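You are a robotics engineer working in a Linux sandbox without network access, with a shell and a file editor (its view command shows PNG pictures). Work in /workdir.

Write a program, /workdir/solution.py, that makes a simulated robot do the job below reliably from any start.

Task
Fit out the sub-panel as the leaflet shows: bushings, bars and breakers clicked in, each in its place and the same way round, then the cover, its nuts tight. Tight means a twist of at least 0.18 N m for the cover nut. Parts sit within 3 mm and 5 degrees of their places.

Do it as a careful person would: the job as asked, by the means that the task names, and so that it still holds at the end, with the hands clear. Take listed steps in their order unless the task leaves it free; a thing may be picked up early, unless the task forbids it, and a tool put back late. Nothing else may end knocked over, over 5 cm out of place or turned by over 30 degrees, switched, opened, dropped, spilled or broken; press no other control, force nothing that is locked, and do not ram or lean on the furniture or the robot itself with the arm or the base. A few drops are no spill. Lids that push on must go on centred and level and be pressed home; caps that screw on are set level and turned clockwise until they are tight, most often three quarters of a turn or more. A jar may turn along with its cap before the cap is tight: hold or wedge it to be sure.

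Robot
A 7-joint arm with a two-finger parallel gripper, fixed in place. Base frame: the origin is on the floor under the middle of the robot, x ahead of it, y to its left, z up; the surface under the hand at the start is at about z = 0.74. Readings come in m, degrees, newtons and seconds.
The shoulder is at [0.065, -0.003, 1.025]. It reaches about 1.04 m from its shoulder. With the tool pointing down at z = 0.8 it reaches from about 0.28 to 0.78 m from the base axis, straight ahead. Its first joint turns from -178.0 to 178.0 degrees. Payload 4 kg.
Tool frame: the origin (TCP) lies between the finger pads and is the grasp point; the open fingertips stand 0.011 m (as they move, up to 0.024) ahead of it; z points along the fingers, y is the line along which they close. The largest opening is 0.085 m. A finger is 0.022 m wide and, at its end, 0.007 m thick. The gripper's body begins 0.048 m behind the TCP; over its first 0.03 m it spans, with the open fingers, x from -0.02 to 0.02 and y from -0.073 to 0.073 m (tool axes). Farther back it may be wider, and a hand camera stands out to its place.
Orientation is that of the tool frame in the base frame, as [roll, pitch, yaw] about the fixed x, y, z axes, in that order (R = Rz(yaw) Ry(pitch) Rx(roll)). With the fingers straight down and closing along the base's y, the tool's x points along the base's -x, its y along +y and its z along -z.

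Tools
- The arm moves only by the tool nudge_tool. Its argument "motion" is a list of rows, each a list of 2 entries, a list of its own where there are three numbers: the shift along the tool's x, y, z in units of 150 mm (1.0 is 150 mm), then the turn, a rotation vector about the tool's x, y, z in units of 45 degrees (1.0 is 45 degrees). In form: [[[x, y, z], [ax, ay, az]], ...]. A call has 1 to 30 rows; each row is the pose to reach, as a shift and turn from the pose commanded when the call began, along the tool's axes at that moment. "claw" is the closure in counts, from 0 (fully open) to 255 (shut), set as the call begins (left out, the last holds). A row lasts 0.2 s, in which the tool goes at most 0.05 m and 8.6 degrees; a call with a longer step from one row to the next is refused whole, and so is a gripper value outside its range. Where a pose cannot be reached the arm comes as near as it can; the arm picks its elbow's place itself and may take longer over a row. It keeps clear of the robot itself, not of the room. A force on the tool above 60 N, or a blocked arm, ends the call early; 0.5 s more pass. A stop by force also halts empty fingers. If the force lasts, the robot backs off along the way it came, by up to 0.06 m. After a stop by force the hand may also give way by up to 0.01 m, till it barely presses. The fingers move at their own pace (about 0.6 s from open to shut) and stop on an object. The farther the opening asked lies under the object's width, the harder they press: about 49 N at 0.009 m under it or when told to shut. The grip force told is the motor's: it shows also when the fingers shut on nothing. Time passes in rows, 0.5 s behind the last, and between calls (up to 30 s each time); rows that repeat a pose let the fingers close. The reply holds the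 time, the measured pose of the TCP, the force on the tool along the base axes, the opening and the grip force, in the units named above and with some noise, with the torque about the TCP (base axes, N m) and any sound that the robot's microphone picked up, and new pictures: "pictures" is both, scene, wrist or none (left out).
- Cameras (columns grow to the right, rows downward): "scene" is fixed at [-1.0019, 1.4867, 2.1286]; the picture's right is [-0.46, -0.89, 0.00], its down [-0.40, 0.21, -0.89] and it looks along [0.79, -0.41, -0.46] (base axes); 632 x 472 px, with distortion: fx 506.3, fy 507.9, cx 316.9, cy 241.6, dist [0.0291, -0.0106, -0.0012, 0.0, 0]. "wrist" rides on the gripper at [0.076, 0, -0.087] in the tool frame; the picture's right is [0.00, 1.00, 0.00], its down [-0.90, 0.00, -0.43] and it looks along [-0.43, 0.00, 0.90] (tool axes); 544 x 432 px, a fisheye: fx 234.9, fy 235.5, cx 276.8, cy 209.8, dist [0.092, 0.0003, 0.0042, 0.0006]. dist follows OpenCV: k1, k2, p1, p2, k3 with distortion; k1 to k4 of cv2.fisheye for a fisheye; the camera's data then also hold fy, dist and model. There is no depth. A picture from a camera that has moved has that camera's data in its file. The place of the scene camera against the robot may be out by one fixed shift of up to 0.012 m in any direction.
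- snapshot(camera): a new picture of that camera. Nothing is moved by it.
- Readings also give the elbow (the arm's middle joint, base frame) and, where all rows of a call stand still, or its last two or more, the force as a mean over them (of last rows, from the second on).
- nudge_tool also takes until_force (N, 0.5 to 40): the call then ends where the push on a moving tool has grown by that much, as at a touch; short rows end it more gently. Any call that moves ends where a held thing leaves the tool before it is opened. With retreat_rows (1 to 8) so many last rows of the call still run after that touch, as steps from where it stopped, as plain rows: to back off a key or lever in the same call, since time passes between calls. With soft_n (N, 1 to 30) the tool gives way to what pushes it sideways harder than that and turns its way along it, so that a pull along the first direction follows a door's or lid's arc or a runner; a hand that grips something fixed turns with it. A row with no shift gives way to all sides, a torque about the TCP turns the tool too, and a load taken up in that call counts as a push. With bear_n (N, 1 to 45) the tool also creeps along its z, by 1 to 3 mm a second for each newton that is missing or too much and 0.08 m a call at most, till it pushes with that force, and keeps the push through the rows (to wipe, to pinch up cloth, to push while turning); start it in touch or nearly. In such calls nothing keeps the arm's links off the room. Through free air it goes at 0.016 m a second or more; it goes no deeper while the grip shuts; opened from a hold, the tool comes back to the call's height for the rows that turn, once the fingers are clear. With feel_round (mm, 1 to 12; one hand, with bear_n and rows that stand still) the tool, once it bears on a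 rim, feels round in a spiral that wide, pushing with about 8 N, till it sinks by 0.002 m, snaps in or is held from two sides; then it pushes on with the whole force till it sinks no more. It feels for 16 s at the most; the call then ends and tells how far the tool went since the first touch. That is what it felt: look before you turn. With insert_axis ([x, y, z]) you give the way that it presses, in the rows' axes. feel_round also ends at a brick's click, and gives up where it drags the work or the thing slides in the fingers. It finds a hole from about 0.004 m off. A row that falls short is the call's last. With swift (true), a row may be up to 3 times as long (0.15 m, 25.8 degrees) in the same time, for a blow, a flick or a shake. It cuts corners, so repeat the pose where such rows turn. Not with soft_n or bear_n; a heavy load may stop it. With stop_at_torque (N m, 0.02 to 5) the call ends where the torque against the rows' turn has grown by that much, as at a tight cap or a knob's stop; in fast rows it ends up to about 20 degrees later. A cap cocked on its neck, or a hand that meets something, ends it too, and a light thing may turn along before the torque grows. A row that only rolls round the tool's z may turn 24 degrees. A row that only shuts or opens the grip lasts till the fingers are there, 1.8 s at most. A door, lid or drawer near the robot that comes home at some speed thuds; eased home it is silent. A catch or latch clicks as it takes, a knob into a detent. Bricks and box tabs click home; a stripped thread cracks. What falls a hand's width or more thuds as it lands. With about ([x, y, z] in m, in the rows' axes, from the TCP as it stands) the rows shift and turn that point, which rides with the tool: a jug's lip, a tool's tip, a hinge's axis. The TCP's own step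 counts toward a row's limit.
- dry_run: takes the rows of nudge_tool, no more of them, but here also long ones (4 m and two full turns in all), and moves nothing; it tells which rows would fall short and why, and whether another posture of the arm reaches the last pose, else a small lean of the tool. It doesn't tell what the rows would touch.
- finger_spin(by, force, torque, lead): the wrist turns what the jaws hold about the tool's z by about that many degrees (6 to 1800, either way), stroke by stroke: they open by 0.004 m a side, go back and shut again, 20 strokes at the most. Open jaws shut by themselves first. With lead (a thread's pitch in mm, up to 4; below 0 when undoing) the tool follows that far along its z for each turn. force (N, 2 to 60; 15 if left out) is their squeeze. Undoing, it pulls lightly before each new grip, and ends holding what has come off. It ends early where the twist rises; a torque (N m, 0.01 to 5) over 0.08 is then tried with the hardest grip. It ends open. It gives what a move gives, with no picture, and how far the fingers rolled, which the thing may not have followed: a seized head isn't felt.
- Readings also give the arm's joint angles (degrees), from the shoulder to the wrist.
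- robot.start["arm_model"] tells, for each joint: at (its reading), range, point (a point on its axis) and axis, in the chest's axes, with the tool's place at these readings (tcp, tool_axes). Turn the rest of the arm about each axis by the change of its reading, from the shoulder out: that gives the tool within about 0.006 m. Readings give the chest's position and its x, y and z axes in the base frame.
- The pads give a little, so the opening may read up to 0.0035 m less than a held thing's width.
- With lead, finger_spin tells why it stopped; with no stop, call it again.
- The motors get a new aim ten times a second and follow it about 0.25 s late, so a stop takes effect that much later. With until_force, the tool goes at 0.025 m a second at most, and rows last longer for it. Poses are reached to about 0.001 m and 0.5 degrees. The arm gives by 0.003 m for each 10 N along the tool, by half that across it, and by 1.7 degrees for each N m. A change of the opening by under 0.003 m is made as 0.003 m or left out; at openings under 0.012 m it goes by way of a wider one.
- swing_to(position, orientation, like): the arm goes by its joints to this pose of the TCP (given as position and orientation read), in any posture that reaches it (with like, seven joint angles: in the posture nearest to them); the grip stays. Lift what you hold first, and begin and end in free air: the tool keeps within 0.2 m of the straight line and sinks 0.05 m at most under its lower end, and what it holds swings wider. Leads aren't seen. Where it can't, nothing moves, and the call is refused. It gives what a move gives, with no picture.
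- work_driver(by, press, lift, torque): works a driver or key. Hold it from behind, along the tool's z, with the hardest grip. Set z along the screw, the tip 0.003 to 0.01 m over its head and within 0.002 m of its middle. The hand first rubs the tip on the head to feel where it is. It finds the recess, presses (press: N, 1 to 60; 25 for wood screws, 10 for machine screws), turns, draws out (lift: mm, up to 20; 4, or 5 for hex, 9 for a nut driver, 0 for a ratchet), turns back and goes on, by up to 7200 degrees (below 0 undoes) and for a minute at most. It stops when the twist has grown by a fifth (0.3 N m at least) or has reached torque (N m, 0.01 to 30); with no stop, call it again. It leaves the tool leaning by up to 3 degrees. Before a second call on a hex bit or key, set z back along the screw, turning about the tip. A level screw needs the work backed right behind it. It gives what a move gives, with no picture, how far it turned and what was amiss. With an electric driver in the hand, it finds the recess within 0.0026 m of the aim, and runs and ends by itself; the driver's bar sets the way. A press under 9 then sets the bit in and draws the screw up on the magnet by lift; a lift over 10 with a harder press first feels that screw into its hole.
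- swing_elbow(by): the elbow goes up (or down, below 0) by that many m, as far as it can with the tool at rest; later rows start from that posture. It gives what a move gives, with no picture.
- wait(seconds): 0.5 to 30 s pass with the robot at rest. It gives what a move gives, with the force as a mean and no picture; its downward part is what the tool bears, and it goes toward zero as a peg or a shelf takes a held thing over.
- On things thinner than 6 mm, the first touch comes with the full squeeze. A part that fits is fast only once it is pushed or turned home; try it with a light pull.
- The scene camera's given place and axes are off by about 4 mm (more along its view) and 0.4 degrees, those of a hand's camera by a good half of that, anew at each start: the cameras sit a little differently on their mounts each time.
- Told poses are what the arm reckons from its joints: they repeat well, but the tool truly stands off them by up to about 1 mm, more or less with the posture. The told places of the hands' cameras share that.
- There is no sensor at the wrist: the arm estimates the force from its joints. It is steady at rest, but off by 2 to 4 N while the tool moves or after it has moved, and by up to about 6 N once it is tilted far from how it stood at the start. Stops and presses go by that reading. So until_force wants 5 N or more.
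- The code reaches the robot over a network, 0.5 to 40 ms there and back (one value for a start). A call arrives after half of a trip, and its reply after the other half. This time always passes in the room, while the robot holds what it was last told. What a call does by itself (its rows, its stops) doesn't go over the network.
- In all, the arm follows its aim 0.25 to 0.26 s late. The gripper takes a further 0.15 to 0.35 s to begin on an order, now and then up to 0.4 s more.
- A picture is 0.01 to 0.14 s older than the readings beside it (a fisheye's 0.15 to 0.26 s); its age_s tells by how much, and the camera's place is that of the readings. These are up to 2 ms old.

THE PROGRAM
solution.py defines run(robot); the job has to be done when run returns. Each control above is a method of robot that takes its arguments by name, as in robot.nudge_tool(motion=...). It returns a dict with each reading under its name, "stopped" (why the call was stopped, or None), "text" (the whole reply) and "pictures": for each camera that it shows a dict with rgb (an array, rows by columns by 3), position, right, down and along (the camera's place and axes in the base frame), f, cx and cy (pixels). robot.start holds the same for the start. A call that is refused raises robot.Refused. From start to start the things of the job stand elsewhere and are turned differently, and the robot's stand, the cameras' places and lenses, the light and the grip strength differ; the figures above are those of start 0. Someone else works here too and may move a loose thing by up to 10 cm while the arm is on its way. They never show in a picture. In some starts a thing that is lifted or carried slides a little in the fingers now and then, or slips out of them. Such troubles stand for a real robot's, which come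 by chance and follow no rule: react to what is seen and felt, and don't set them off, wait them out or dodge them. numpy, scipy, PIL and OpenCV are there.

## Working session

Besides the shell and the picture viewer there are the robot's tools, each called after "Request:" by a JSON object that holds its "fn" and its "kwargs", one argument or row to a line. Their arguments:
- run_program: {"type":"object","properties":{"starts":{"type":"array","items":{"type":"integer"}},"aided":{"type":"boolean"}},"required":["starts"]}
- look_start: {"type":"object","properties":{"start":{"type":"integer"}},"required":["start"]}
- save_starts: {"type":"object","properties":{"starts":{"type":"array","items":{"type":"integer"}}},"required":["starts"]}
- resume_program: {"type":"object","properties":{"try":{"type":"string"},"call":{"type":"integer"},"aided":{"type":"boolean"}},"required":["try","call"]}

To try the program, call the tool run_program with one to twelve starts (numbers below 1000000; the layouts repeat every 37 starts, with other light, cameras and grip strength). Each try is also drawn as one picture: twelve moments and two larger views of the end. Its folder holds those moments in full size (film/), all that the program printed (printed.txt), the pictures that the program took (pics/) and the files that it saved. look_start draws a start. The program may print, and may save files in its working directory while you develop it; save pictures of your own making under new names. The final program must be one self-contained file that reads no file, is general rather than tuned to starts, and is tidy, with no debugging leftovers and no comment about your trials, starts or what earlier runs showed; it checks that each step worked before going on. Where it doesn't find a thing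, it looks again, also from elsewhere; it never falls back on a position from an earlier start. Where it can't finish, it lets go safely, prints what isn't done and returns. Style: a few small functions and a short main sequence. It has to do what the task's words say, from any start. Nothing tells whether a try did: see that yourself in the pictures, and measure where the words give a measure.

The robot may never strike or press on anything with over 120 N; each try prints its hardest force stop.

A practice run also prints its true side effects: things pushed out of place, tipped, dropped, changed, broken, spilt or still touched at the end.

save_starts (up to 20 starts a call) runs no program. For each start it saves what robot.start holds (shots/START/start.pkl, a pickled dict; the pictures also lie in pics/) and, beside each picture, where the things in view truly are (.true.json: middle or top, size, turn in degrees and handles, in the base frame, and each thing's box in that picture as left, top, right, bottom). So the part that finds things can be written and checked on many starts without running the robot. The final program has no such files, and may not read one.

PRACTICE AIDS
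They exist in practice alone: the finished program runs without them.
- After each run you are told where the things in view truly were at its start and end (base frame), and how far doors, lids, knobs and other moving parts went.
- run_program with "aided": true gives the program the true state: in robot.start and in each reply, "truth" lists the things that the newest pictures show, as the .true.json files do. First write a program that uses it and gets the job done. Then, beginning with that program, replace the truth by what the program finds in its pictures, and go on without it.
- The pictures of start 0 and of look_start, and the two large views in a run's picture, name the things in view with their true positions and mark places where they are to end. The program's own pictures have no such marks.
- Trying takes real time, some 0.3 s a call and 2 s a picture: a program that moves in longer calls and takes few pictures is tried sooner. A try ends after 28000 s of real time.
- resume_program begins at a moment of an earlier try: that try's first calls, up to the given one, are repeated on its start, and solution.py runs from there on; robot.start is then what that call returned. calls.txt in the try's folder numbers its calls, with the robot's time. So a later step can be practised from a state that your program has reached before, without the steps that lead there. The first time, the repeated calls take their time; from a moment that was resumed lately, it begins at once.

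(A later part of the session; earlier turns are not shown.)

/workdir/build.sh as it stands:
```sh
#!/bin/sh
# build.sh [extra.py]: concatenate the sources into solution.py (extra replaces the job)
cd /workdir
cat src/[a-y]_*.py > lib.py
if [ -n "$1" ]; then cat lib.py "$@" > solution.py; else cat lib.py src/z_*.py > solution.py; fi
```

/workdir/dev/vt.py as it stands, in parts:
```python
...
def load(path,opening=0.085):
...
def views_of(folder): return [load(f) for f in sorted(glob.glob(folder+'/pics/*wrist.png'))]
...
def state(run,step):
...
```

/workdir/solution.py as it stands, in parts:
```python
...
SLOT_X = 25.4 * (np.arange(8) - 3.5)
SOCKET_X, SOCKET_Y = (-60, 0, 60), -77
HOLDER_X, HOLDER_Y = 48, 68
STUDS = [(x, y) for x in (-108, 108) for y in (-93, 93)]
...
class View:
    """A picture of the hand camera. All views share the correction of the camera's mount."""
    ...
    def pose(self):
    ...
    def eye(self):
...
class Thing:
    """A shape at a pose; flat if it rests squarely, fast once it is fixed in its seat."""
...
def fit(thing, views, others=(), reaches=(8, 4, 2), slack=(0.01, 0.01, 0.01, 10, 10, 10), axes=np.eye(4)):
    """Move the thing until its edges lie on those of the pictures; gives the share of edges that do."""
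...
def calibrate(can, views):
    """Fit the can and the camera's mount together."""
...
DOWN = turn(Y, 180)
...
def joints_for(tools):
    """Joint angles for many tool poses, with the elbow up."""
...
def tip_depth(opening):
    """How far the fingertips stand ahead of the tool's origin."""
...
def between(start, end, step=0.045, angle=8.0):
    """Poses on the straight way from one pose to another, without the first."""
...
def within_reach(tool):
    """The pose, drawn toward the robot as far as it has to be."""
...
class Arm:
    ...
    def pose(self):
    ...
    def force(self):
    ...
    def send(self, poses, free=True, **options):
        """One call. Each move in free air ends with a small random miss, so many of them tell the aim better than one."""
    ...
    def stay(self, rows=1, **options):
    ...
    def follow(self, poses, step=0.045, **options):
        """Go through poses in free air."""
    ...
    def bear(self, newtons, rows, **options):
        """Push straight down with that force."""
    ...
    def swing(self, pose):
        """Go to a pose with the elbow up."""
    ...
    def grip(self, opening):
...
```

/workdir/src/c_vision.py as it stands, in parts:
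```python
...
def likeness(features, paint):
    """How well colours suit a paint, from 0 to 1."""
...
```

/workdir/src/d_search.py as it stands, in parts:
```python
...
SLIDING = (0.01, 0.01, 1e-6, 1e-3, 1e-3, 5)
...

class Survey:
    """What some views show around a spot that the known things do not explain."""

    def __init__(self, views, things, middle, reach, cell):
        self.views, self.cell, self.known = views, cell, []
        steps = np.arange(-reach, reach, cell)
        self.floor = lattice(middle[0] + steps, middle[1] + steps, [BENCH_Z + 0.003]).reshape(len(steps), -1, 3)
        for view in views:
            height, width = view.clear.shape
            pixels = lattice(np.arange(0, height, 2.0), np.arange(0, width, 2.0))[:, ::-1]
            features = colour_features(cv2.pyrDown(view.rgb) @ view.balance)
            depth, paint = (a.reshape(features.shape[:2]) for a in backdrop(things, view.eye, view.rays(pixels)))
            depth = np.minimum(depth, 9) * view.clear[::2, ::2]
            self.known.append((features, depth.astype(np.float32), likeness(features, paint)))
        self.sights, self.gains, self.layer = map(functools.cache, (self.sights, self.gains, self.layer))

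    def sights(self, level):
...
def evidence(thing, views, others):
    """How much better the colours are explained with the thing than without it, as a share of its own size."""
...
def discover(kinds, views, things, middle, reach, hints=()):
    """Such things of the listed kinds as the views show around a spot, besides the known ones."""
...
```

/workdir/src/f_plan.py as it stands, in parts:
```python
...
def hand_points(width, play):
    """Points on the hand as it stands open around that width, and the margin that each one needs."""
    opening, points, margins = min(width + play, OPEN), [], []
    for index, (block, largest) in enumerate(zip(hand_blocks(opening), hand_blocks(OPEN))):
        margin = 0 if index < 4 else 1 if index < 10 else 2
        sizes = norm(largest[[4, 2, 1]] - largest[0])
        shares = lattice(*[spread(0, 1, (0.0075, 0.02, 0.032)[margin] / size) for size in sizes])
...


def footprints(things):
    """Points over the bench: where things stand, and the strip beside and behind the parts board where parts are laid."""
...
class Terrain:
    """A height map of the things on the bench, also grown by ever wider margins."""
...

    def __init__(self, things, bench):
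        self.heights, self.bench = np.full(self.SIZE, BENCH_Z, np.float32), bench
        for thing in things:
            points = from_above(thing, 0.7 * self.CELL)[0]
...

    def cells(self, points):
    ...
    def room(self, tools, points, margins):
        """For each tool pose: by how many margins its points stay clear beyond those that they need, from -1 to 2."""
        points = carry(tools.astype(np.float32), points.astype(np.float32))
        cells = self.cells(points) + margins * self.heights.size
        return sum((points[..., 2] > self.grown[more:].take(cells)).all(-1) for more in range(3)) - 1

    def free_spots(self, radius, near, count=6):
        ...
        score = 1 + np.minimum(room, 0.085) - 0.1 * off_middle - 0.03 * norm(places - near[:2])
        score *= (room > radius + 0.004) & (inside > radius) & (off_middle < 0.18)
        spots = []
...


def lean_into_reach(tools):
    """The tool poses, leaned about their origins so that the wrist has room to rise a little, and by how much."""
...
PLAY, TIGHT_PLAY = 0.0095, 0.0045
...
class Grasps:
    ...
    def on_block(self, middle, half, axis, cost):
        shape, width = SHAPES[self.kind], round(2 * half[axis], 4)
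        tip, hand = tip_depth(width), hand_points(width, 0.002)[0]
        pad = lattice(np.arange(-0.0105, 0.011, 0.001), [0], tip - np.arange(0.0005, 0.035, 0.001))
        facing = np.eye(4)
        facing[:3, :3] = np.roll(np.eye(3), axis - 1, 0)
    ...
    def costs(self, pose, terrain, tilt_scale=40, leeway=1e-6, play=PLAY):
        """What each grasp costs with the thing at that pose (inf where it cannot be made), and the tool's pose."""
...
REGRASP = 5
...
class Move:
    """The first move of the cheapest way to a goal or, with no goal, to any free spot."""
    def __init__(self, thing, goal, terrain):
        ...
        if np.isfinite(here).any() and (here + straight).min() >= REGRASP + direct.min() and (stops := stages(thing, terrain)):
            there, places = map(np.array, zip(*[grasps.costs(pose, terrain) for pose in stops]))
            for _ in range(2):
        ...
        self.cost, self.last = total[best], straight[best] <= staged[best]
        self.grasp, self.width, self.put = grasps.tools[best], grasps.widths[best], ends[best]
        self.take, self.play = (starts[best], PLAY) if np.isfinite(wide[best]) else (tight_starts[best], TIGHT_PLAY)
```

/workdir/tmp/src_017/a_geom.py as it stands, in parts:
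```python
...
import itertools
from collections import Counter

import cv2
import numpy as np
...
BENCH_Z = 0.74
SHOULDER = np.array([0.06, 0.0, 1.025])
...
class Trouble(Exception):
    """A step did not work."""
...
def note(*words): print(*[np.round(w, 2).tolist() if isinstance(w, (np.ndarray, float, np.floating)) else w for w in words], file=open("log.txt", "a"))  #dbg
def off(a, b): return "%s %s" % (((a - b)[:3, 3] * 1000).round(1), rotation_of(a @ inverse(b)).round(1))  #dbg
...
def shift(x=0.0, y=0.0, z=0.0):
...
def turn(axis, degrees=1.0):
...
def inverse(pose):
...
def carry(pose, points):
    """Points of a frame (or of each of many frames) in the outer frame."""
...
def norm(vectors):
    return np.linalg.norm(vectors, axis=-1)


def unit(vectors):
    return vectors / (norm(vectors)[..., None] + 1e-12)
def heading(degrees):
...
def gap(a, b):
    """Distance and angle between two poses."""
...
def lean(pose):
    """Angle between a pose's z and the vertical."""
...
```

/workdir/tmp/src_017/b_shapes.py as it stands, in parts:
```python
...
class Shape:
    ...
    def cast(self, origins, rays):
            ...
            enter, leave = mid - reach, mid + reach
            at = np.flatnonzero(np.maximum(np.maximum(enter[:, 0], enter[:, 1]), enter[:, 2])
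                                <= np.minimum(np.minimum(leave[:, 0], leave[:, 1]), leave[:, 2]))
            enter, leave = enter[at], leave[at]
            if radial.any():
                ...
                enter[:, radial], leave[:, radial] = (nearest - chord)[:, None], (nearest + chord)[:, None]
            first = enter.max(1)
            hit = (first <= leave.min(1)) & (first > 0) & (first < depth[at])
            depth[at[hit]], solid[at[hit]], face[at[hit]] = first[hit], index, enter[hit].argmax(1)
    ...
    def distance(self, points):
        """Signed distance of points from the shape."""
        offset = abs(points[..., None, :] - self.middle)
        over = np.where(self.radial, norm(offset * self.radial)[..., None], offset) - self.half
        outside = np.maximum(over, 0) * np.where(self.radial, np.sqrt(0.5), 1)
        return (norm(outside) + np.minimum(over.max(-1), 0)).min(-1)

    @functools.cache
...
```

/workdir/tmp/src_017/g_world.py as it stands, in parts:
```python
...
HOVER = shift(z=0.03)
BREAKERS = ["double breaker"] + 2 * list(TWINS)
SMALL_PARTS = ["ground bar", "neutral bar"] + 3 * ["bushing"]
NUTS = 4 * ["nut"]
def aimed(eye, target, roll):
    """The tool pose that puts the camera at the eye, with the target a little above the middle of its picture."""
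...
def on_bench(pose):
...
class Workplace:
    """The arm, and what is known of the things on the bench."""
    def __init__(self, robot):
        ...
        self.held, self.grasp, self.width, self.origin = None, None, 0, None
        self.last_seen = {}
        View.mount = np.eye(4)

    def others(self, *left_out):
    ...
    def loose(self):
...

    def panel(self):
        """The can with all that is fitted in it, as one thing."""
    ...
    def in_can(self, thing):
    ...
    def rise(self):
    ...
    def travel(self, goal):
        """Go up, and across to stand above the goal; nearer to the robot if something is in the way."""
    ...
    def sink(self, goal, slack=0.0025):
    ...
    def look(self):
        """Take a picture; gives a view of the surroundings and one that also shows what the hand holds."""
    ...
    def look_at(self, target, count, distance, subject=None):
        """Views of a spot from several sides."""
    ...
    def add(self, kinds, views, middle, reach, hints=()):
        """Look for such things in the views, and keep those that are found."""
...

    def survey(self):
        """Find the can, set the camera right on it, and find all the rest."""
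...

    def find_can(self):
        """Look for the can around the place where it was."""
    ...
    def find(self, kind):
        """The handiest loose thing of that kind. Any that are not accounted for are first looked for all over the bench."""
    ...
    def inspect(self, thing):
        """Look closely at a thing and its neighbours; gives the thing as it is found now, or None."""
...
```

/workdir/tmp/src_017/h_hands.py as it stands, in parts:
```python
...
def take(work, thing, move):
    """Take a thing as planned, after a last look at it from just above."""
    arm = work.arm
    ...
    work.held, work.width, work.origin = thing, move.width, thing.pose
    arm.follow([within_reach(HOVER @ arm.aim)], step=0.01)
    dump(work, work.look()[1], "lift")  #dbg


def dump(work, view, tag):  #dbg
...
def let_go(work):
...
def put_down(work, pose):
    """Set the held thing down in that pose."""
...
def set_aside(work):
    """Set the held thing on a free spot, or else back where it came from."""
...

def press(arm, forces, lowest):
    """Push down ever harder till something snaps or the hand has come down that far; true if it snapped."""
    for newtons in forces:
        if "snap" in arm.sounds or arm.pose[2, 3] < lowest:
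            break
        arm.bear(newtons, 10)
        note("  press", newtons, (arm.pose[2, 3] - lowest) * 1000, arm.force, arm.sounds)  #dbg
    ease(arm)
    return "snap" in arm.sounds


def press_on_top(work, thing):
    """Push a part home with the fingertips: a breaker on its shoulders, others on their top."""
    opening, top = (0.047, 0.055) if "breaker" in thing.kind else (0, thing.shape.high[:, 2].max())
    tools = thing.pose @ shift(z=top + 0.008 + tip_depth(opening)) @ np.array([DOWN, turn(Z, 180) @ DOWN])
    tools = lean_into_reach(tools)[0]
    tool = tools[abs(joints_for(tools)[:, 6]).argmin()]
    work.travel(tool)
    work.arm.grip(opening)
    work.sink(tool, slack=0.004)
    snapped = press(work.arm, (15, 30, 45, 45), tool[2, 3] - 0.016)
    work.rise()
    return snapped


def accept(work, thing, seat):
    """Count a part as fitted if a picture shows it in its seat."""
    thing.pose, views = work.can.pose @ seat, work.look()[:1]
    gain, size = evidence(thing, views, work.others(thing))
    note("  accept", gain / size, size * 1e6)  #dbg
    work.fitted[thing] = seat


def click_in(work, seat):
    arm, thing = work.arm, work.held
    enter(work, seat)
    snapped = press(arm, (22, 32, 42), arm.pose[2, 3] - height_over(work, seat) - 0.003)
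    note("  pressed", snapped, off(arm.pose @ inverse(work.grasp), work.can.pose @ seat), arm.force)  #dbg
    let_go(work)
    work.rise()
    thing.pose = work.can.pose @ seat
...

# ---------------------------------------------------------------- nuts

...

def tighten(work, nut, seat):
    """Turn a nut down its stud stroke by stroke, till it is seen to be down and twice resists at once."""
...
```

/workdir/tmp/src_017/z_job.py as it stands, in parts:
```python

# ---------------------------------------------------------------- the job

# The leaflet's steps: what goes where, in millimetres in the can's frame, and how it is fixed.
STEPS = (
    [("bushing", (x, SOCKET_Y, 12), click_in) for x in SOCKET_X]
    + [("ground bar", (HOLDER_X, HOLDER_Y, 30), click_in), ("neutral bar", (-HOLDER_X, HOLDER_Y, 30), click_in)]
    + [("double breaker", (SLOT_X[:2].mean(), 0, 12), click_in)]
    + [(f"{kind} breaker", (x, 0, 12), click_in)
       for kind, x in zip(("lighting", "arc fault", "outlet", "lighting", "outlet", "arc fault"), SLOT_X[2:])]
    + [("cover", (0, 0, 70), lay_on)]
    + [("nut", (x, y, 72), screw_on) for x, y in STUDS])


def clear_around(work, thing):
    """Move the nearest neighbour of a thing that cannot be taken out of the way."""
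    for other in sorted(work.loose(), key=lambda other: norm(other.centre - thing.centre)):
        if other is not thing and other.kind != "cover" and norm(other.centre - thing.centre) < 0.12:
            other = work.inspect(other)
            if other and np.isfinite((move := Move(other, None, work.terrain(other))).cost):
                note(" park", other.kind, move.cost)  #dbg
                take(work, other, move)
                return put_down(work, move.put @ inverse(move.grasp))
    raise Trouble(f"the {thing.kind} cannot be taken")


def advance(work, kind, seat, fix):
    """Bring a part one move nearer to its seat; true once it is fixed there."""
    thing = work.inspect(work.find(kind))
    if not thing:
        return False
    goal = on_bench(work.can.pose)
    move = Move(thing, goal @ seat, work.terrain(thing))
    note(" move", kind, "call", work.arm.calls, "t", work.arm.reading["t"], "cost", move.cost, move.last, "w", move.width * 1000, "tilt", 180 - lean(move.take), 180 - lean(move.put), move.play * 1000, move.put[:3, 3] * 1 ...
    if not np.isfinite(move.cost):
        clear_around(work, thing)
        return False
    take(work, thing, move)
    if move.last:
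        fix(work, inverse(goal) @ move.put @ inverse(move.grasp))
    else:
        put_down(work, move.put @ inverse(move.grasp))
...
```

```bash
cd /workdir && python3 - <<'E'
def sub(f,a,b,n=1):
    s=open('src/'+f).read();assert s.count(a)>=1,(f,a);open('src/'+f,'w').write(s.replace(a,b) if n==0 else s.replace(a,b,n))
def cut(f,a,b,new):
    s=open('src/'+f).read();i=s.index(a);j=s.index(b,i) if b else len(s);open('src/'+f,'w').write(s[:i]+new+s[j:])
sub('a_geom.py','from collections import Counter\n','from collections import Counter\nfrom contextlib import suppress\n')
# support heights in the search
sub('d_search.py','''.reshape(len(steps), -1, 3)
''','''.reshape(len(steps), -1, 3)
        ground = Terrain([thing for thing in things if thing.kind == "can" or thing.fast])
        heights = ground.heights.take(ground.cells(self.floor))
        self.floor[..., 2] = np.maximum(heights, self.floor[..., 2])
''')
sub('f_plan.py','''    def __init__(self, things, bench):
        self.heights, self.bench = np.full(self.SIZE, BENCH_Z, np.float32), bench
''','''    def __init__(self, things, bench=None):
        self.heights, self.bench, self.reserved = np.full(self.SIZE, BENCH_Z, np.float32), bench, SHOULDER
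''')
sub('f_plan.py','''(inside > radius) & (off_middle < 0.18)''','''(inside > radius) & (off_middle < 0.18) & (norm(places - self.reserved[:2]) > 0.13)''')
cut('g_world.py','    def survey(self):','    def find_can(self):','''    def overview(self):
        """Views of the whole bench, from other places each time."""
        arm, views = self.arm, []
        arm.follow([within_reach(shift(z=max(1.12 - arm.pose[2, 3], 0)) @ arm.pose)])
        for side in np.array([85, 50, 15, -20, -45]) + 8 * next(self.overviews):
            with suppress(Trouble):
                arm.swing(aimed(SHOULDER + 0.54 * heading(side) + 0.195 * Z, SHOULDER + 0.66 * heading(side) - 0.285 * Z, side + 180))
                views.append(self.look()[0])
        return views

    def survey(self):
        """Find the can, set the camera right on it, and find all the rest."""
        self.things, View.mount = [], np.eye(4)
        views, middle = self.overview(), np.array([0.4, 0.25, BENCH_Z])
        self.can = self.need("can", views, middle, 0.75)
        self.need("leaflet", views, middle, 0.75)
        close = self.look_at(self.can.centre, 6, 0.22, self.can)
        calibrate(self.can, views + close)
        share = fit(self.can, close, reaches=(2,), slack=SLIDING)
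        note("mount", off(View.mount, np.eye(4)), share, self.can.pose[:3, 3] * 1000)  #dbg
        if share < 0.3:
            raise Trouble("the can does not stand as it first seemed to")
        cover = self.need("cover", views, middle, 0.75).centre
        parts = np.median([thing.centre for thing in discover(BREAKERS, views, self.things, middle, 0.75)] or [middle], 0)
        close = self.look_at(parts, 7, 0.29)
        for kinds in (BREAKERS, SMALL_PARTS):
            self.add(kinds, close, parts, 0.33)
        self.need("parts board", views + close, parts, 0.33)
        close = self.look_at(cover - 0.08 * unit(cover - SHOULDER), 3, 0.3)
        self.need("cover board", views + close, cover, 0.4)
        self.add(NUTS, close, cover, 0.35)
        self.bench = footprints(self.things)
        return True

''')
sub('g_world.py','''    def overview(self):''','''    def need(self, kind, views, middle, reach):
        if not self.add([kind], views, middle, reach):
            raise Trouble(f"the {kind} was not found")
        return self.things[-1]

    def overview(self):''')
sub('g_world.py','''        self.last_seen = {}
        View.mount = np.eye(4)
''','''        self.last_seen, self.overviews = {}, itertools.cycle((0, -1, 1))
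''')
sub('g_world.py','''    def panel(self):''','''    def seat(self, thing, seat, fast):
        self.fitted[thing], thing.pose, thing.fast = seat, self.can.pose @ seat, fast

    def unseat(self, thing, reason):
        """Count a part as loose again, so that it is looked for and taken anew."""
        del self.fitted[thing]
        raise Trouble(f"the {thing.kind} {reason}")

    def panel(self):''')
# hands
sub('h_hands.py','''    """Take a thing as planned, after a last look at it from just above."""''','''    """Take a thing as planned, after a last look at it from just above; false if it is stuck in the can."""''')
sub('h_hands.py','''    arm.follow([within_reach(HOVER @ arm.aim)], step=0.01)
    dump(work, work.look()[1], "lift")  #dbg
''','''    if work.in_can(thing):
        arm.send(between(arm.aim, shift(z=0.012) @ arm.aim, 0.002), until_force=12)
        note("  pull", arm.force, arm.reading["stopped"])  #dbg
        if arm.reading["stopped"] and arm.opening > move.width - 0.004:
            arm.send(between(arm.aim, tool), free=False)
            let_go(work)
            work.rise()
            return False
    arm.follow([within_reach(HOVER @ arm.aim)], step=0.01)
    return True
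''')
cut('h_hands.py','def press(arm','# ---------------------------------------------------------------- nuts','''def press(arm, forces, lowest):
    """Push down ever harder till something snaps or the hand has come down that far; true if it snapped."""
    for newtons in forces:
        if "snap" in arm.sounds or arm.pose[2, 3] < lowest:
            break
        if newtons > 45:
            arm.send([shift(z=-0.0025) @ arm.aim] * 3, free=False)
        else:
            arm.bear(newtons, 10)
        note("  press", newtons, (arm.pose[2, 3] - lowest) * 1000, arm.force, arm.sounds)  #dbg
    ease(arm)
    return "snap" in arm.sounds


def insert(work, seat):
    """Bring the held part into its seat, press it if it is to click in, and let go."""
    arm, thing = work.arm, work.held
    enter(work, seat)
    forces = () if thing.kind in ("cover", "nut") else (22, 32, 42)
    snapped = press(arm, forces, arm.pose[2, 3] - height_over(work, seat) - 0.003)
    note("  pressed", snapped, off(arm.pose @ inverse(work.grasp), work.can.pose @ seat), arm.force)  #dbg
    let_go(work)
    work.seat(thing, seat, snapped and bool(forces))
    work.rise()


def press_home(work, thing):
    """Push a part home with the fingertips: a breaker on its shoulders, others on their top."""
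    opening, top = (0.047, 0.055) if "breaker" in thing.kind else (0, thing.shape.high[:, 2].max())
    tools = thing.pose @ shift(z=top + 0.008 + tip_depth(opening)) @ np.array([DOWN, turn(Z, 180) @ DOWN])
    tools = lean_into_reach(tools)[0]
    tool = tools[abs(joints_for(tools)[:, 6]).argmin()]
    work.travel(tool)
    check_can(work, work.look()[:1])
    work.arm.grip(opening)
    work.arm.sounds = ""
    snapped = work.arm.sink(tool) < 0.004 and press(work.arm, (15, 30, 45, 45, 50, 55), tool[2, 3] - 0.016)
    work.rise()
    if not snapped:
        work.unseat(thing, "did not click in")


def check_cover(work, cover):
    """See that the cover lies flat on the can, with the studs in its holes."""
    seen, views = Thing("cover", cover.pose), work.look_at(cover.centre, 2, 0.25, cover)
    share = fit(seen, views, work.others(cover))
    note("  cover", share, off(seen.pose, cover.pose))  #dbg
    if share < 0.25 or norm(carry(seen.pose - cover.pose, cover.shape.corners)).max() > 0.005:
        work.unseat(cover, "does not lie flat on the can")


''')
cut('h_hands.py','def tighten(',None,'''def nut_height(work, nut, views):
    """Find a nut on its stud in the views; gives how far it is above its seat."""
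    share = fit(nut, views, work.others(nut), (6, 3, 2), (0.001, 0.001, 0.003, 1e-3, 1e-3, 1e-3))
    offset = (nut.pose - work.can.pose @ work.fitted[nut])[:3, 3]
    note("  nut", share, offset * 1000, np.divide(*evidence(nut, views, work.others(nut))))  #dbg
    if share < 0.2 or norm(offset[:2]) > 0.004:
        work.unseat(nut, "is not on its stud")
    return offset[2]


def tighten(work, nut):
    """Turn a nut down its stud stroke by stroke, till it is seen to be down and twice resists at once."""
    arm, stud = work.arm, work.can.pose @ work.fitted[nut]
    stroke = stroke_about(stud, work.terrain(nut))
    note("  stroke", len(stroke) * 8 - 8, "tilt", 180 - lean(stroke[0]), "r", norm(stud[:2, 3] - SHOULDER[:2]), "call", arm.calls)  #dbg
    work.travel(stud @ stroke[0])
    arm.grip(NUT_WIDTH + PLAY)
    views = work.look()[:1]
    check_can(work, views)
    nut.pose = shift(z=0.004) @ nut.pose
    height, stud = nut_height(work, nut, views), work.can.pose @ work.fitted[nut]
    work.sink(stud @ stroke[0])
    total, unseen, firm = 0, 360, 0
    while firm < 3:
        arm.grip(0)
        if abs(arm.opening - NUT_WIDTH) > 0.004:
            raise Trouble("the fingers did not close on the nut")
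        arm.send(stud @ stroke, free=False, stop_at_torque=TWIST)
        stopped, row = arm.reading["stopped"], np.argmin([gap(arm.pose, tool)[1] for tool in stud @ stroke])
        note("  turn", row * 8, arm.force, arm.reading["torque"][2], arm.opening * 1000, off(arm.pose, stud @ stroke[row]))  #dbg
        arm.grip(NUT_WIDTH + PLAY)
        total, unseen = total + 8 * max(row, 10), unseen + 8 * row
        views = work.look()[:1] if stopped or unseen > 600 else []
        arm.follow(list(stud @ stroke[row::-1]))
        if views:
            height = nut_height(work, nut, views + [work.look()[0]])
            stud[:2, 3], unseen = nut.pose[:2, 3], 0
            if height > max(0.01 - PITCH * total / 360, 0.0025):
                work.unseat(nut, "does not follow its thread")
        firm = firm + 1 if stopped and height < 0.0015 and (row < 5 or not firm) else 0
        if total > 4000:
            raise Trouble("the nut did not get tight")
    work.rise()
''')
open('src/z_job.py','w').write('''

# ---------------------------------------------------------------- the job

# The leaflet's steps: what goes where, in millimetres in the can's frame, and what makes it fast.
STEPS = (
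    [("bushing", (x, SOCKET_Y, 12), press_home) for x in SOCKET_X]
    + [("ground bar", (HOLDER_X, HOLDER_Y, 30), press_home), ("neutral bar", (-HOLDER_X, HOLDER_Y, 30), press_home)]
    + [("double breaker", (SLOT_X[:2].mean(), 0, 12), press_home)]
    + [(f"{kind} breaker", (x, 0, 12), press_home)
       for kind, x in zip(("lighting", "arc fault", "outlet", "lighting", "outlet", "arc fault"), SLOT_X[2:])]
    + [("cover", (0, 0, 70), check_cover)]
    + [("nut", (x, y, 72), tighten) for x, y in STUDS])


def clear_around(work, thing):
    """Move the nearest neighbour of a thing that cannot be taken out of the way."""
    for other in sorted(work.loose(), key=lambda other: norm(other.centre - thing.centre)):
        if other is not thing and other.kind != "cover" and norm(other.centre - thing.centre) < 0.12 and other in work.things:
            if other := work.inspect(other):
                terrain = work.terrain(other)
                terrain.reserved = thing.centre
                move = Move(other, None, terrain)
                note(" park", other.kind, move.cost)  #dbg
                if np.isfinite(move.cost) and take(work, other, move):
                    return put_down(work, move.put @ inverse(move.grasp))
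    raise Trouble(f"the {thing.kind} cannot be taken")


def bring(work, kind, seat):
    """Bring a part one move nearer to its seat."""
    thing = work.inspect(work.find(kind))
    if not thing:
        return
    can = on_bench(work.can.pose)
    move = Move(thing, can @ seat, work.terrain(thing))
    note(" move", kind, "call", work.arm.calls, "t", work.arm.reading["t"], "cost", move.cost, move.last, "w", move.width * 1000, "tilt", 180 - lean(move.take), 180 - lean(move.put), move.play * 1000, move.put[:3, 3] * 1000)  #dbg
    if not np.isfinite(move.cost):
        clear_around(work, thing)
    elif not take(work, thing, move):
        if gap(thing.pose, can @ seat)[0] > 0.008:
            raise Trouble(f"the {kind} is stuck")
        work.seat(thing, seat, kind != "nut")
    elif move.last:
        insert(work, inverse(can) @ move.put @ inverse(move.grasp))
    else:
        put_down(work, move.put @ inverse(move.grasp))


def advance(work, kind, place, fasten):
    """Do the next thing that a step needs; true once its part is fast in its seat."""
    seat = shift(*np.divide(place, 1000))
    thing = next((thing for thing, other in work.fitted.items() if gap(other, seat)[0] < 0.001), None)
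    if not thing:
        bring(work, kind, seat)
    elif not thing.fast:
        fasten(work, thing)
        thing.fast = True
    return bool(thing)


def recover(work, trouble=None):
    """After a mishap: stop pushing, set down what the hand still holds, and lift the hand clear."""
    arm = work.arm
    arm.stay(4)
    if arm.force[2] > 8:
        ease(arm)
    if work.held and arm.opening < work.width - 0.005:
        note("  lost", work.held.kind, arm.pose[:3, 3] * 1000)  #dbg
        work.things.remove(work.held)
        work.last_seen[work.held.kind], work.held = np.r_[arm.pose[:2, 3], BENCH_Z], None
    if not work.held:
        arm.grip(max(arm.opening + 0.008, 0.02))
    work.rise()
    if isinstance(trouble, CanMoved):
        work.find_can()
    if work.held:
        set_aside(work)
        work.rise()


def persist(work, tries, action, *arguments):
    """Repeat an action till it is done, recovering from mishaps on the way."""
    trouble = None
    for _ in range(tries):
        try:
            if trouble:
                recover(work, trouble)
                trouble = None
            if action(work, *arguments):
                return
        except Trouble as error:
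            note(f"TROUBLE call {work.arm.calls}: {error}")  #dbg
            trouble = error
    raise trouble or Trouble("too many moves were needed")


def withdraw(work):
    """Empty the hand and take it well clear of the work."""
    for _ in range(3):
        with suppress(Trouble):
            recover(work)
            return work.arm.follow([within_reach(shift(z=0.08) @ work.arm.aim)])


def run(robot):
    work, left = Workplace(robot), list(STEPS)
    try:
        if "RESUME" in globals(): left = resume(work)  #dbg
        if "RESUME" in globals(): work.survey, Workplace.survey = None, lambda work: True  #dbg
        persist(work, 3, Workplace.survey)
        while left:
            if "QUICK" in globals() and len(left) == 4: left = [max(left, key=lambda s: norm(carry(work.can.pose, np.divide([s[1]], 1000))[0, :2]))]  #dbg
            keep(work, STEPS.index(left[0]))  #dbg
            persist(work, 20, advance, *left[0])
            left.pop(0)
        note("DONE call", work.arm.calls, "t", work.arm.reading["t"])  #dbg
    except Trouble as trouble:
        print(f"Stopped: {trouble}. Not done: {', '.join(kind for kind, _, _ in left)}.")
    withdraw(work)
def keep(work, step):  #dbg
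    import pickle  #dbg
    note("STEP", step, "call", work.arm.calls, "t", work.arm.reading["t"])  #dbg
    pickle.dump((View.mount, [(t.kind, t.pose, work.fitted.get(t)) for t in work.things], work.bench, work.arm.calls), open(f"state{step}.pkl", "wb"))  #dbg
def resume(work):  #dbg
    import pickle  #dbg
    View.mount, things, work.bench, work.arm.calls = pickle.load(open(RESUME[0], "rb"))  #dbg
    work.things = [Thing(k, p) for k, p, _ in things]  #dbg
    work.can = work.things[0]  #dbg
    work.fitted = {t: s for t, (_, _, s) in zip(work.things, things) if s is not None}  #dbg
    for t in work.fitted: t.fast = True  #dbg
    return STEPS[RESUME[1]:]  #dbg
''')
E
./build.sh; python3 -m pyflakes solution.py 2>/dev/null | head; python3 -c "import solution"; time dev/par.sh dev/p3.py 20 22 4 14
```

```text
4 49s bus:16[w23 8>8][w23 52>45] bus:17[w33 9>9][w23 52>45] NEU:INF(R0.71 HERE0 GOAL20)PARK ARC(R0.71 HERE0 GOAL20)PARK OUT(r0.71 here0 goal20)PARK dou[w75 45>45][w75 15>15] out:20[w44 30>30][w75 45>45] cov:1
14 54s BUS:INF(r0.66 here0 goal234)PARK out[w33 12>12][w23 52>45] gro:24[w75 15>15][w75 45>45] neu:23[w21 0>0][w75 45>45] lig:16[w42 15>15][w75 45>45] arc:20[w70 15>15][w75 45>45] cov:9[w10 32>30]
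20 135s bus:19[w33 31>12][w23 52>45] BUS:INF(R0.37 HERE0 GOAL522)PARK BUS(r0.37 here0 goal522)PARK dou[w23 8>8][w23 52>45] neu:20[w21 0>0][w75 45>45] cov:1
22 94s neu:19[w75 0>0][w75 45>45] arc:16[w75 0>0][w75 45>45] arc:16[w42 8>0][w75 45>45] cov:1
real	3m4.673s
user	5m27.899s
sys	0m3.086s
```

```bash
cd /workdir && cat > dev/m1.py <<'E'
from vt import *
import resource,solution
rss=lambda:resource.getrusage(0).ru_maxrss//1024
t0=time.process_time()
def say(n): print(n,rss(),'MB',round(time.process_time()-t0,1),'s',flush=True)
V=views_of('runs/017_start1')[1:22];w=state('017_start1',0);mid=np.array([.4,.25,BENCH_Z]);say('load')
K=discover(['can'],V[:5],[],mid,.75);say('can')
K+=discover(['leaflet'],V[:5],K,mid,.75);say('leaf')
K+=discover(['cover'],V[:5],K,mid,.75);say('cover')
B=discover(BREAKERS,V[:5],K,mid,.75);say('br');p=np.median([t.centre for t in B],0)
K+=discover(BREAKERS,V[11:18],K,p,.33);say('br2')
K+=discover(SMALL_PARTS,V[11:18],K,p,.33);say('small')
w.bench=footprints(w.things)
for k in ('bushing','neutral bar','outlet breaker'):
    t=max([t for t in w.loose() if t.kind==k],key=lambda t:lean(t.pose))
    place=[s[1] for s in solution.STEPS if s[0]==k][0]
    Move(t,w.can.pose@shift(*np.divide(place,1000)),w.terrain(t));say(k)
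E
python3 dev/m1.py; free -m; nproc
```

```text
load 316 MB 2.8 s
can 316 MB 9.6 s
leaf 316 MB 11.6 s
cover 316 MB 12.7 s
br 316 MB 47.7 s
br2 316 MB 74.5 s
small 316 MB 81.2 s
bushing 360 MB 92.5 s
neutral bar 432 MB 106.8 s
outlet breaker 432 MB 118.4 s
               total        used        free      shared  buff/cache   available
Mem:            3984         328        3453          13         428        3655
Swap:              0           0           0
2
```

```bash
cd /workdir && python3 - <<'E'
def sub(f,a,b,n=1):
    s=open('src/'+f).read();assert s.count(a)>=1,(f,a);open('src/'+f,'w').write(s.replace(a,b) if n==0 else s.replace(a,b,n))
sub('a_geom.py','return np.linalg.norm(vectors, axis=-1)','return np.sqrt(np.einsum("...k,...k", vectors, vectors))')
sub('b_shapes.py','''        offset = abs(points[..., None, :] - self.middle)
        over = np.where(self.radial, norm(offset * self.radial)[..., None], offset) - self.half
        outside = np.maximum(over, 0) * np.where(self.radial, np.sqrt(0.5), 1)
        return (norm(outside) + np.minimum(over.max(-1), 0)).min(-1)
''','''        offset = abs(points[..., None, :] - self.middle)
        over = np.where(self.radial, norm(offset * self.radial)[..., None], offset) - self.half
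        outside = np.maximum(over, 0) * np.where(self.radial, np.sqrt(0.5), 1)
        return (norm(outside) + np.minimum(largest(over), 0)).min(-1)
''')
sub('b_shapes.py','''            at = np.flatnonzero(np.maximum(np.maximum(enter[:, 0], enter[:, 1]), enter[:, 2])
                                <= np.minimum(np.minimum(leave[:, 0], leave[:, 1]), leave[:, 2]))
''','''            at = np.flatnonzero(largest(enter) <= -largest(-leave))
''')
sub('b_shapes.py','''            first = enter.max(1)
            hit = (first <= leave.min(1))''','''            first = largest(enter)
            hit = (first <= -largest(-leave))''')
sub('a_geom.py','def unit(','''def largest(vectors):
    return np.maximum(np.maximum(vectors[..., 0], vectors[..., 1]), vectors[..., 2])


def unit(''')
sub('f_plan.py','''    for index, (block, largest) in enumerate(''','''    for index, (block, widest) in enumerate(''')
sub('f_plan.py','''norm(largest[[4, 2, 1]] - largest[0])''','''norm(widest[[4, 2, 1]] - widest[0])''')
sub('f_plan.py','''        tip, hand = tip_depth(width), hand_points(width, 0.002)[0]
''','''        tip, hand = tip_depth(width), hand_points(width, 0.002)[0]
        hand = hand[norm(hand) < 2 * shape.radius + 0.03]
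''')
E
./build.sh; sed -i "s|V=views_of('runs/017_start1')\[1:22\]|V=[load(f) for f in sorted(glob.glob('runs/017_start1/pics/*wrist.png'))[1:22]]|" dev/m1.py;  python3 dev/m1.py
```

```text
load ['112176', '112176', '63900'] MB 0.2 s
can ['159432', '159432', '107692'] MB 6.5 s
leaf ['187836', '187836', '136032'] MB 8.1 s
cover ['202288', '202288', '150484'] MB 9.1 s
br ['270104', '270104', '218236'] MB 41.2 s
br2 ['270956', '270956', '219028'] MB 67.7 s
small ['297892', '297892', '245900'] MB 73.8 s
bushing ['384912', '262244', '209596'] MB 83.9 s
neutral bar ['439552', '268464', '215816'] MB 90.2 s
outlet breaker ['440152', '268476', '215828'] MB 97.2 s
```

```bash
cd /workdir && python3 - <<'E'
def sub(f,a,b,n=1):
    s=open('src/'+f).read();assert s.count(a)>=1,(f,a);open('src/'+f,'w').write(s.replace(a,b) if n==0 else s.replace(a,b,n))
def cut(f,a,b,new):
    s=open('src/'+f).read();i=s.index(a);j=s.index(b,i) if b else len(s);open('src/'+f,'w').write(s[:i]+new+s[j:])
sub('d_search.py','''        self.sights, self.gains, self.layer = map(functools.cache, (self.sights, self.gains, self.layer))
''','')
sub('d_search.py','self.views, self.cell, self.known = views, cell, []','self.views, self.cell, self.known, self.memory = views, cell, [], {}')
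for m in ('sights','gains','layer'): sub('d_search.py',f'    def {m}(self',f'    @remembered\n    def {m}(self')
sub('d_search.py','class Survey:','''def remembered(method):
    def recall(self, *key):
        if (method, key) not in self.memory:
            self.memory[method, key] = method(self, *key)
        return self.memory[method, key]
    return recall


class Survey:''')
sub('d_search.py','''features, depth.astype(np.float32), likeness(features, paint)''','''features, depth.astype(np.float32), likeness(features, paint)''')
cut('f_plan.py','            there, places = map(','        self.grasp, self.width, self.put','''            there = np.array([grasps.costs(pose, terrain)[0] for pose in stops])
            for _ in range(2):
                onward = REGRASP + (there + np.minimum(direct, staged)).min(1, keepdims=True)
                via = there + grasps.flaws + (0 if goal is None else onward)
                staged = via.min(0)
        total = here + np.minimum(straight, staged)
        best = total.argmin()
        self.cost, self.last = total[best], straight[best] <= staged[best]
        if not self.last:
            ends = grasps.costs(stops[via[:, best].argmin()], terrain)[1]
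''')
sub('f_plan.py','''        points = carry(tools.astype(np.float32), points.astype(np.float32))
''','''        if len(tools) > 1 and len(tools) * len(points) > 200000:
            return np.concatenate([self.room(half, points, margins) for half in np.array_split(tools, 2)])
        points = carry(tools.astype(np.float32), points.astype(np.float32))
''')
E
./build.sh; python3 dev/m1.py
```

```text
load ['111912', '111912', '63864'] MB 0.2 s
can ['159056', '159056', '107644'] MB 6.4 s
leaf ['182860', '142296', '90756'] MB 8.2 s
cover ['182988', '146924', '95384'] MB 9.4 s
br ['239604', '199200', '147596'] MB 42.3 s
br2 ['239604', '199260', '147596'] MB 67.4 s
small ['239604', '218532', '166804'] MB 73.5 s
bushing ['257640', '219384', '167056'] MB 83.6 s
neutral bar ['258096', '219840', '167512'] MB 90.4 s
outlet breaker ['258108', '219852', '167524'] MB 96.6 s
```

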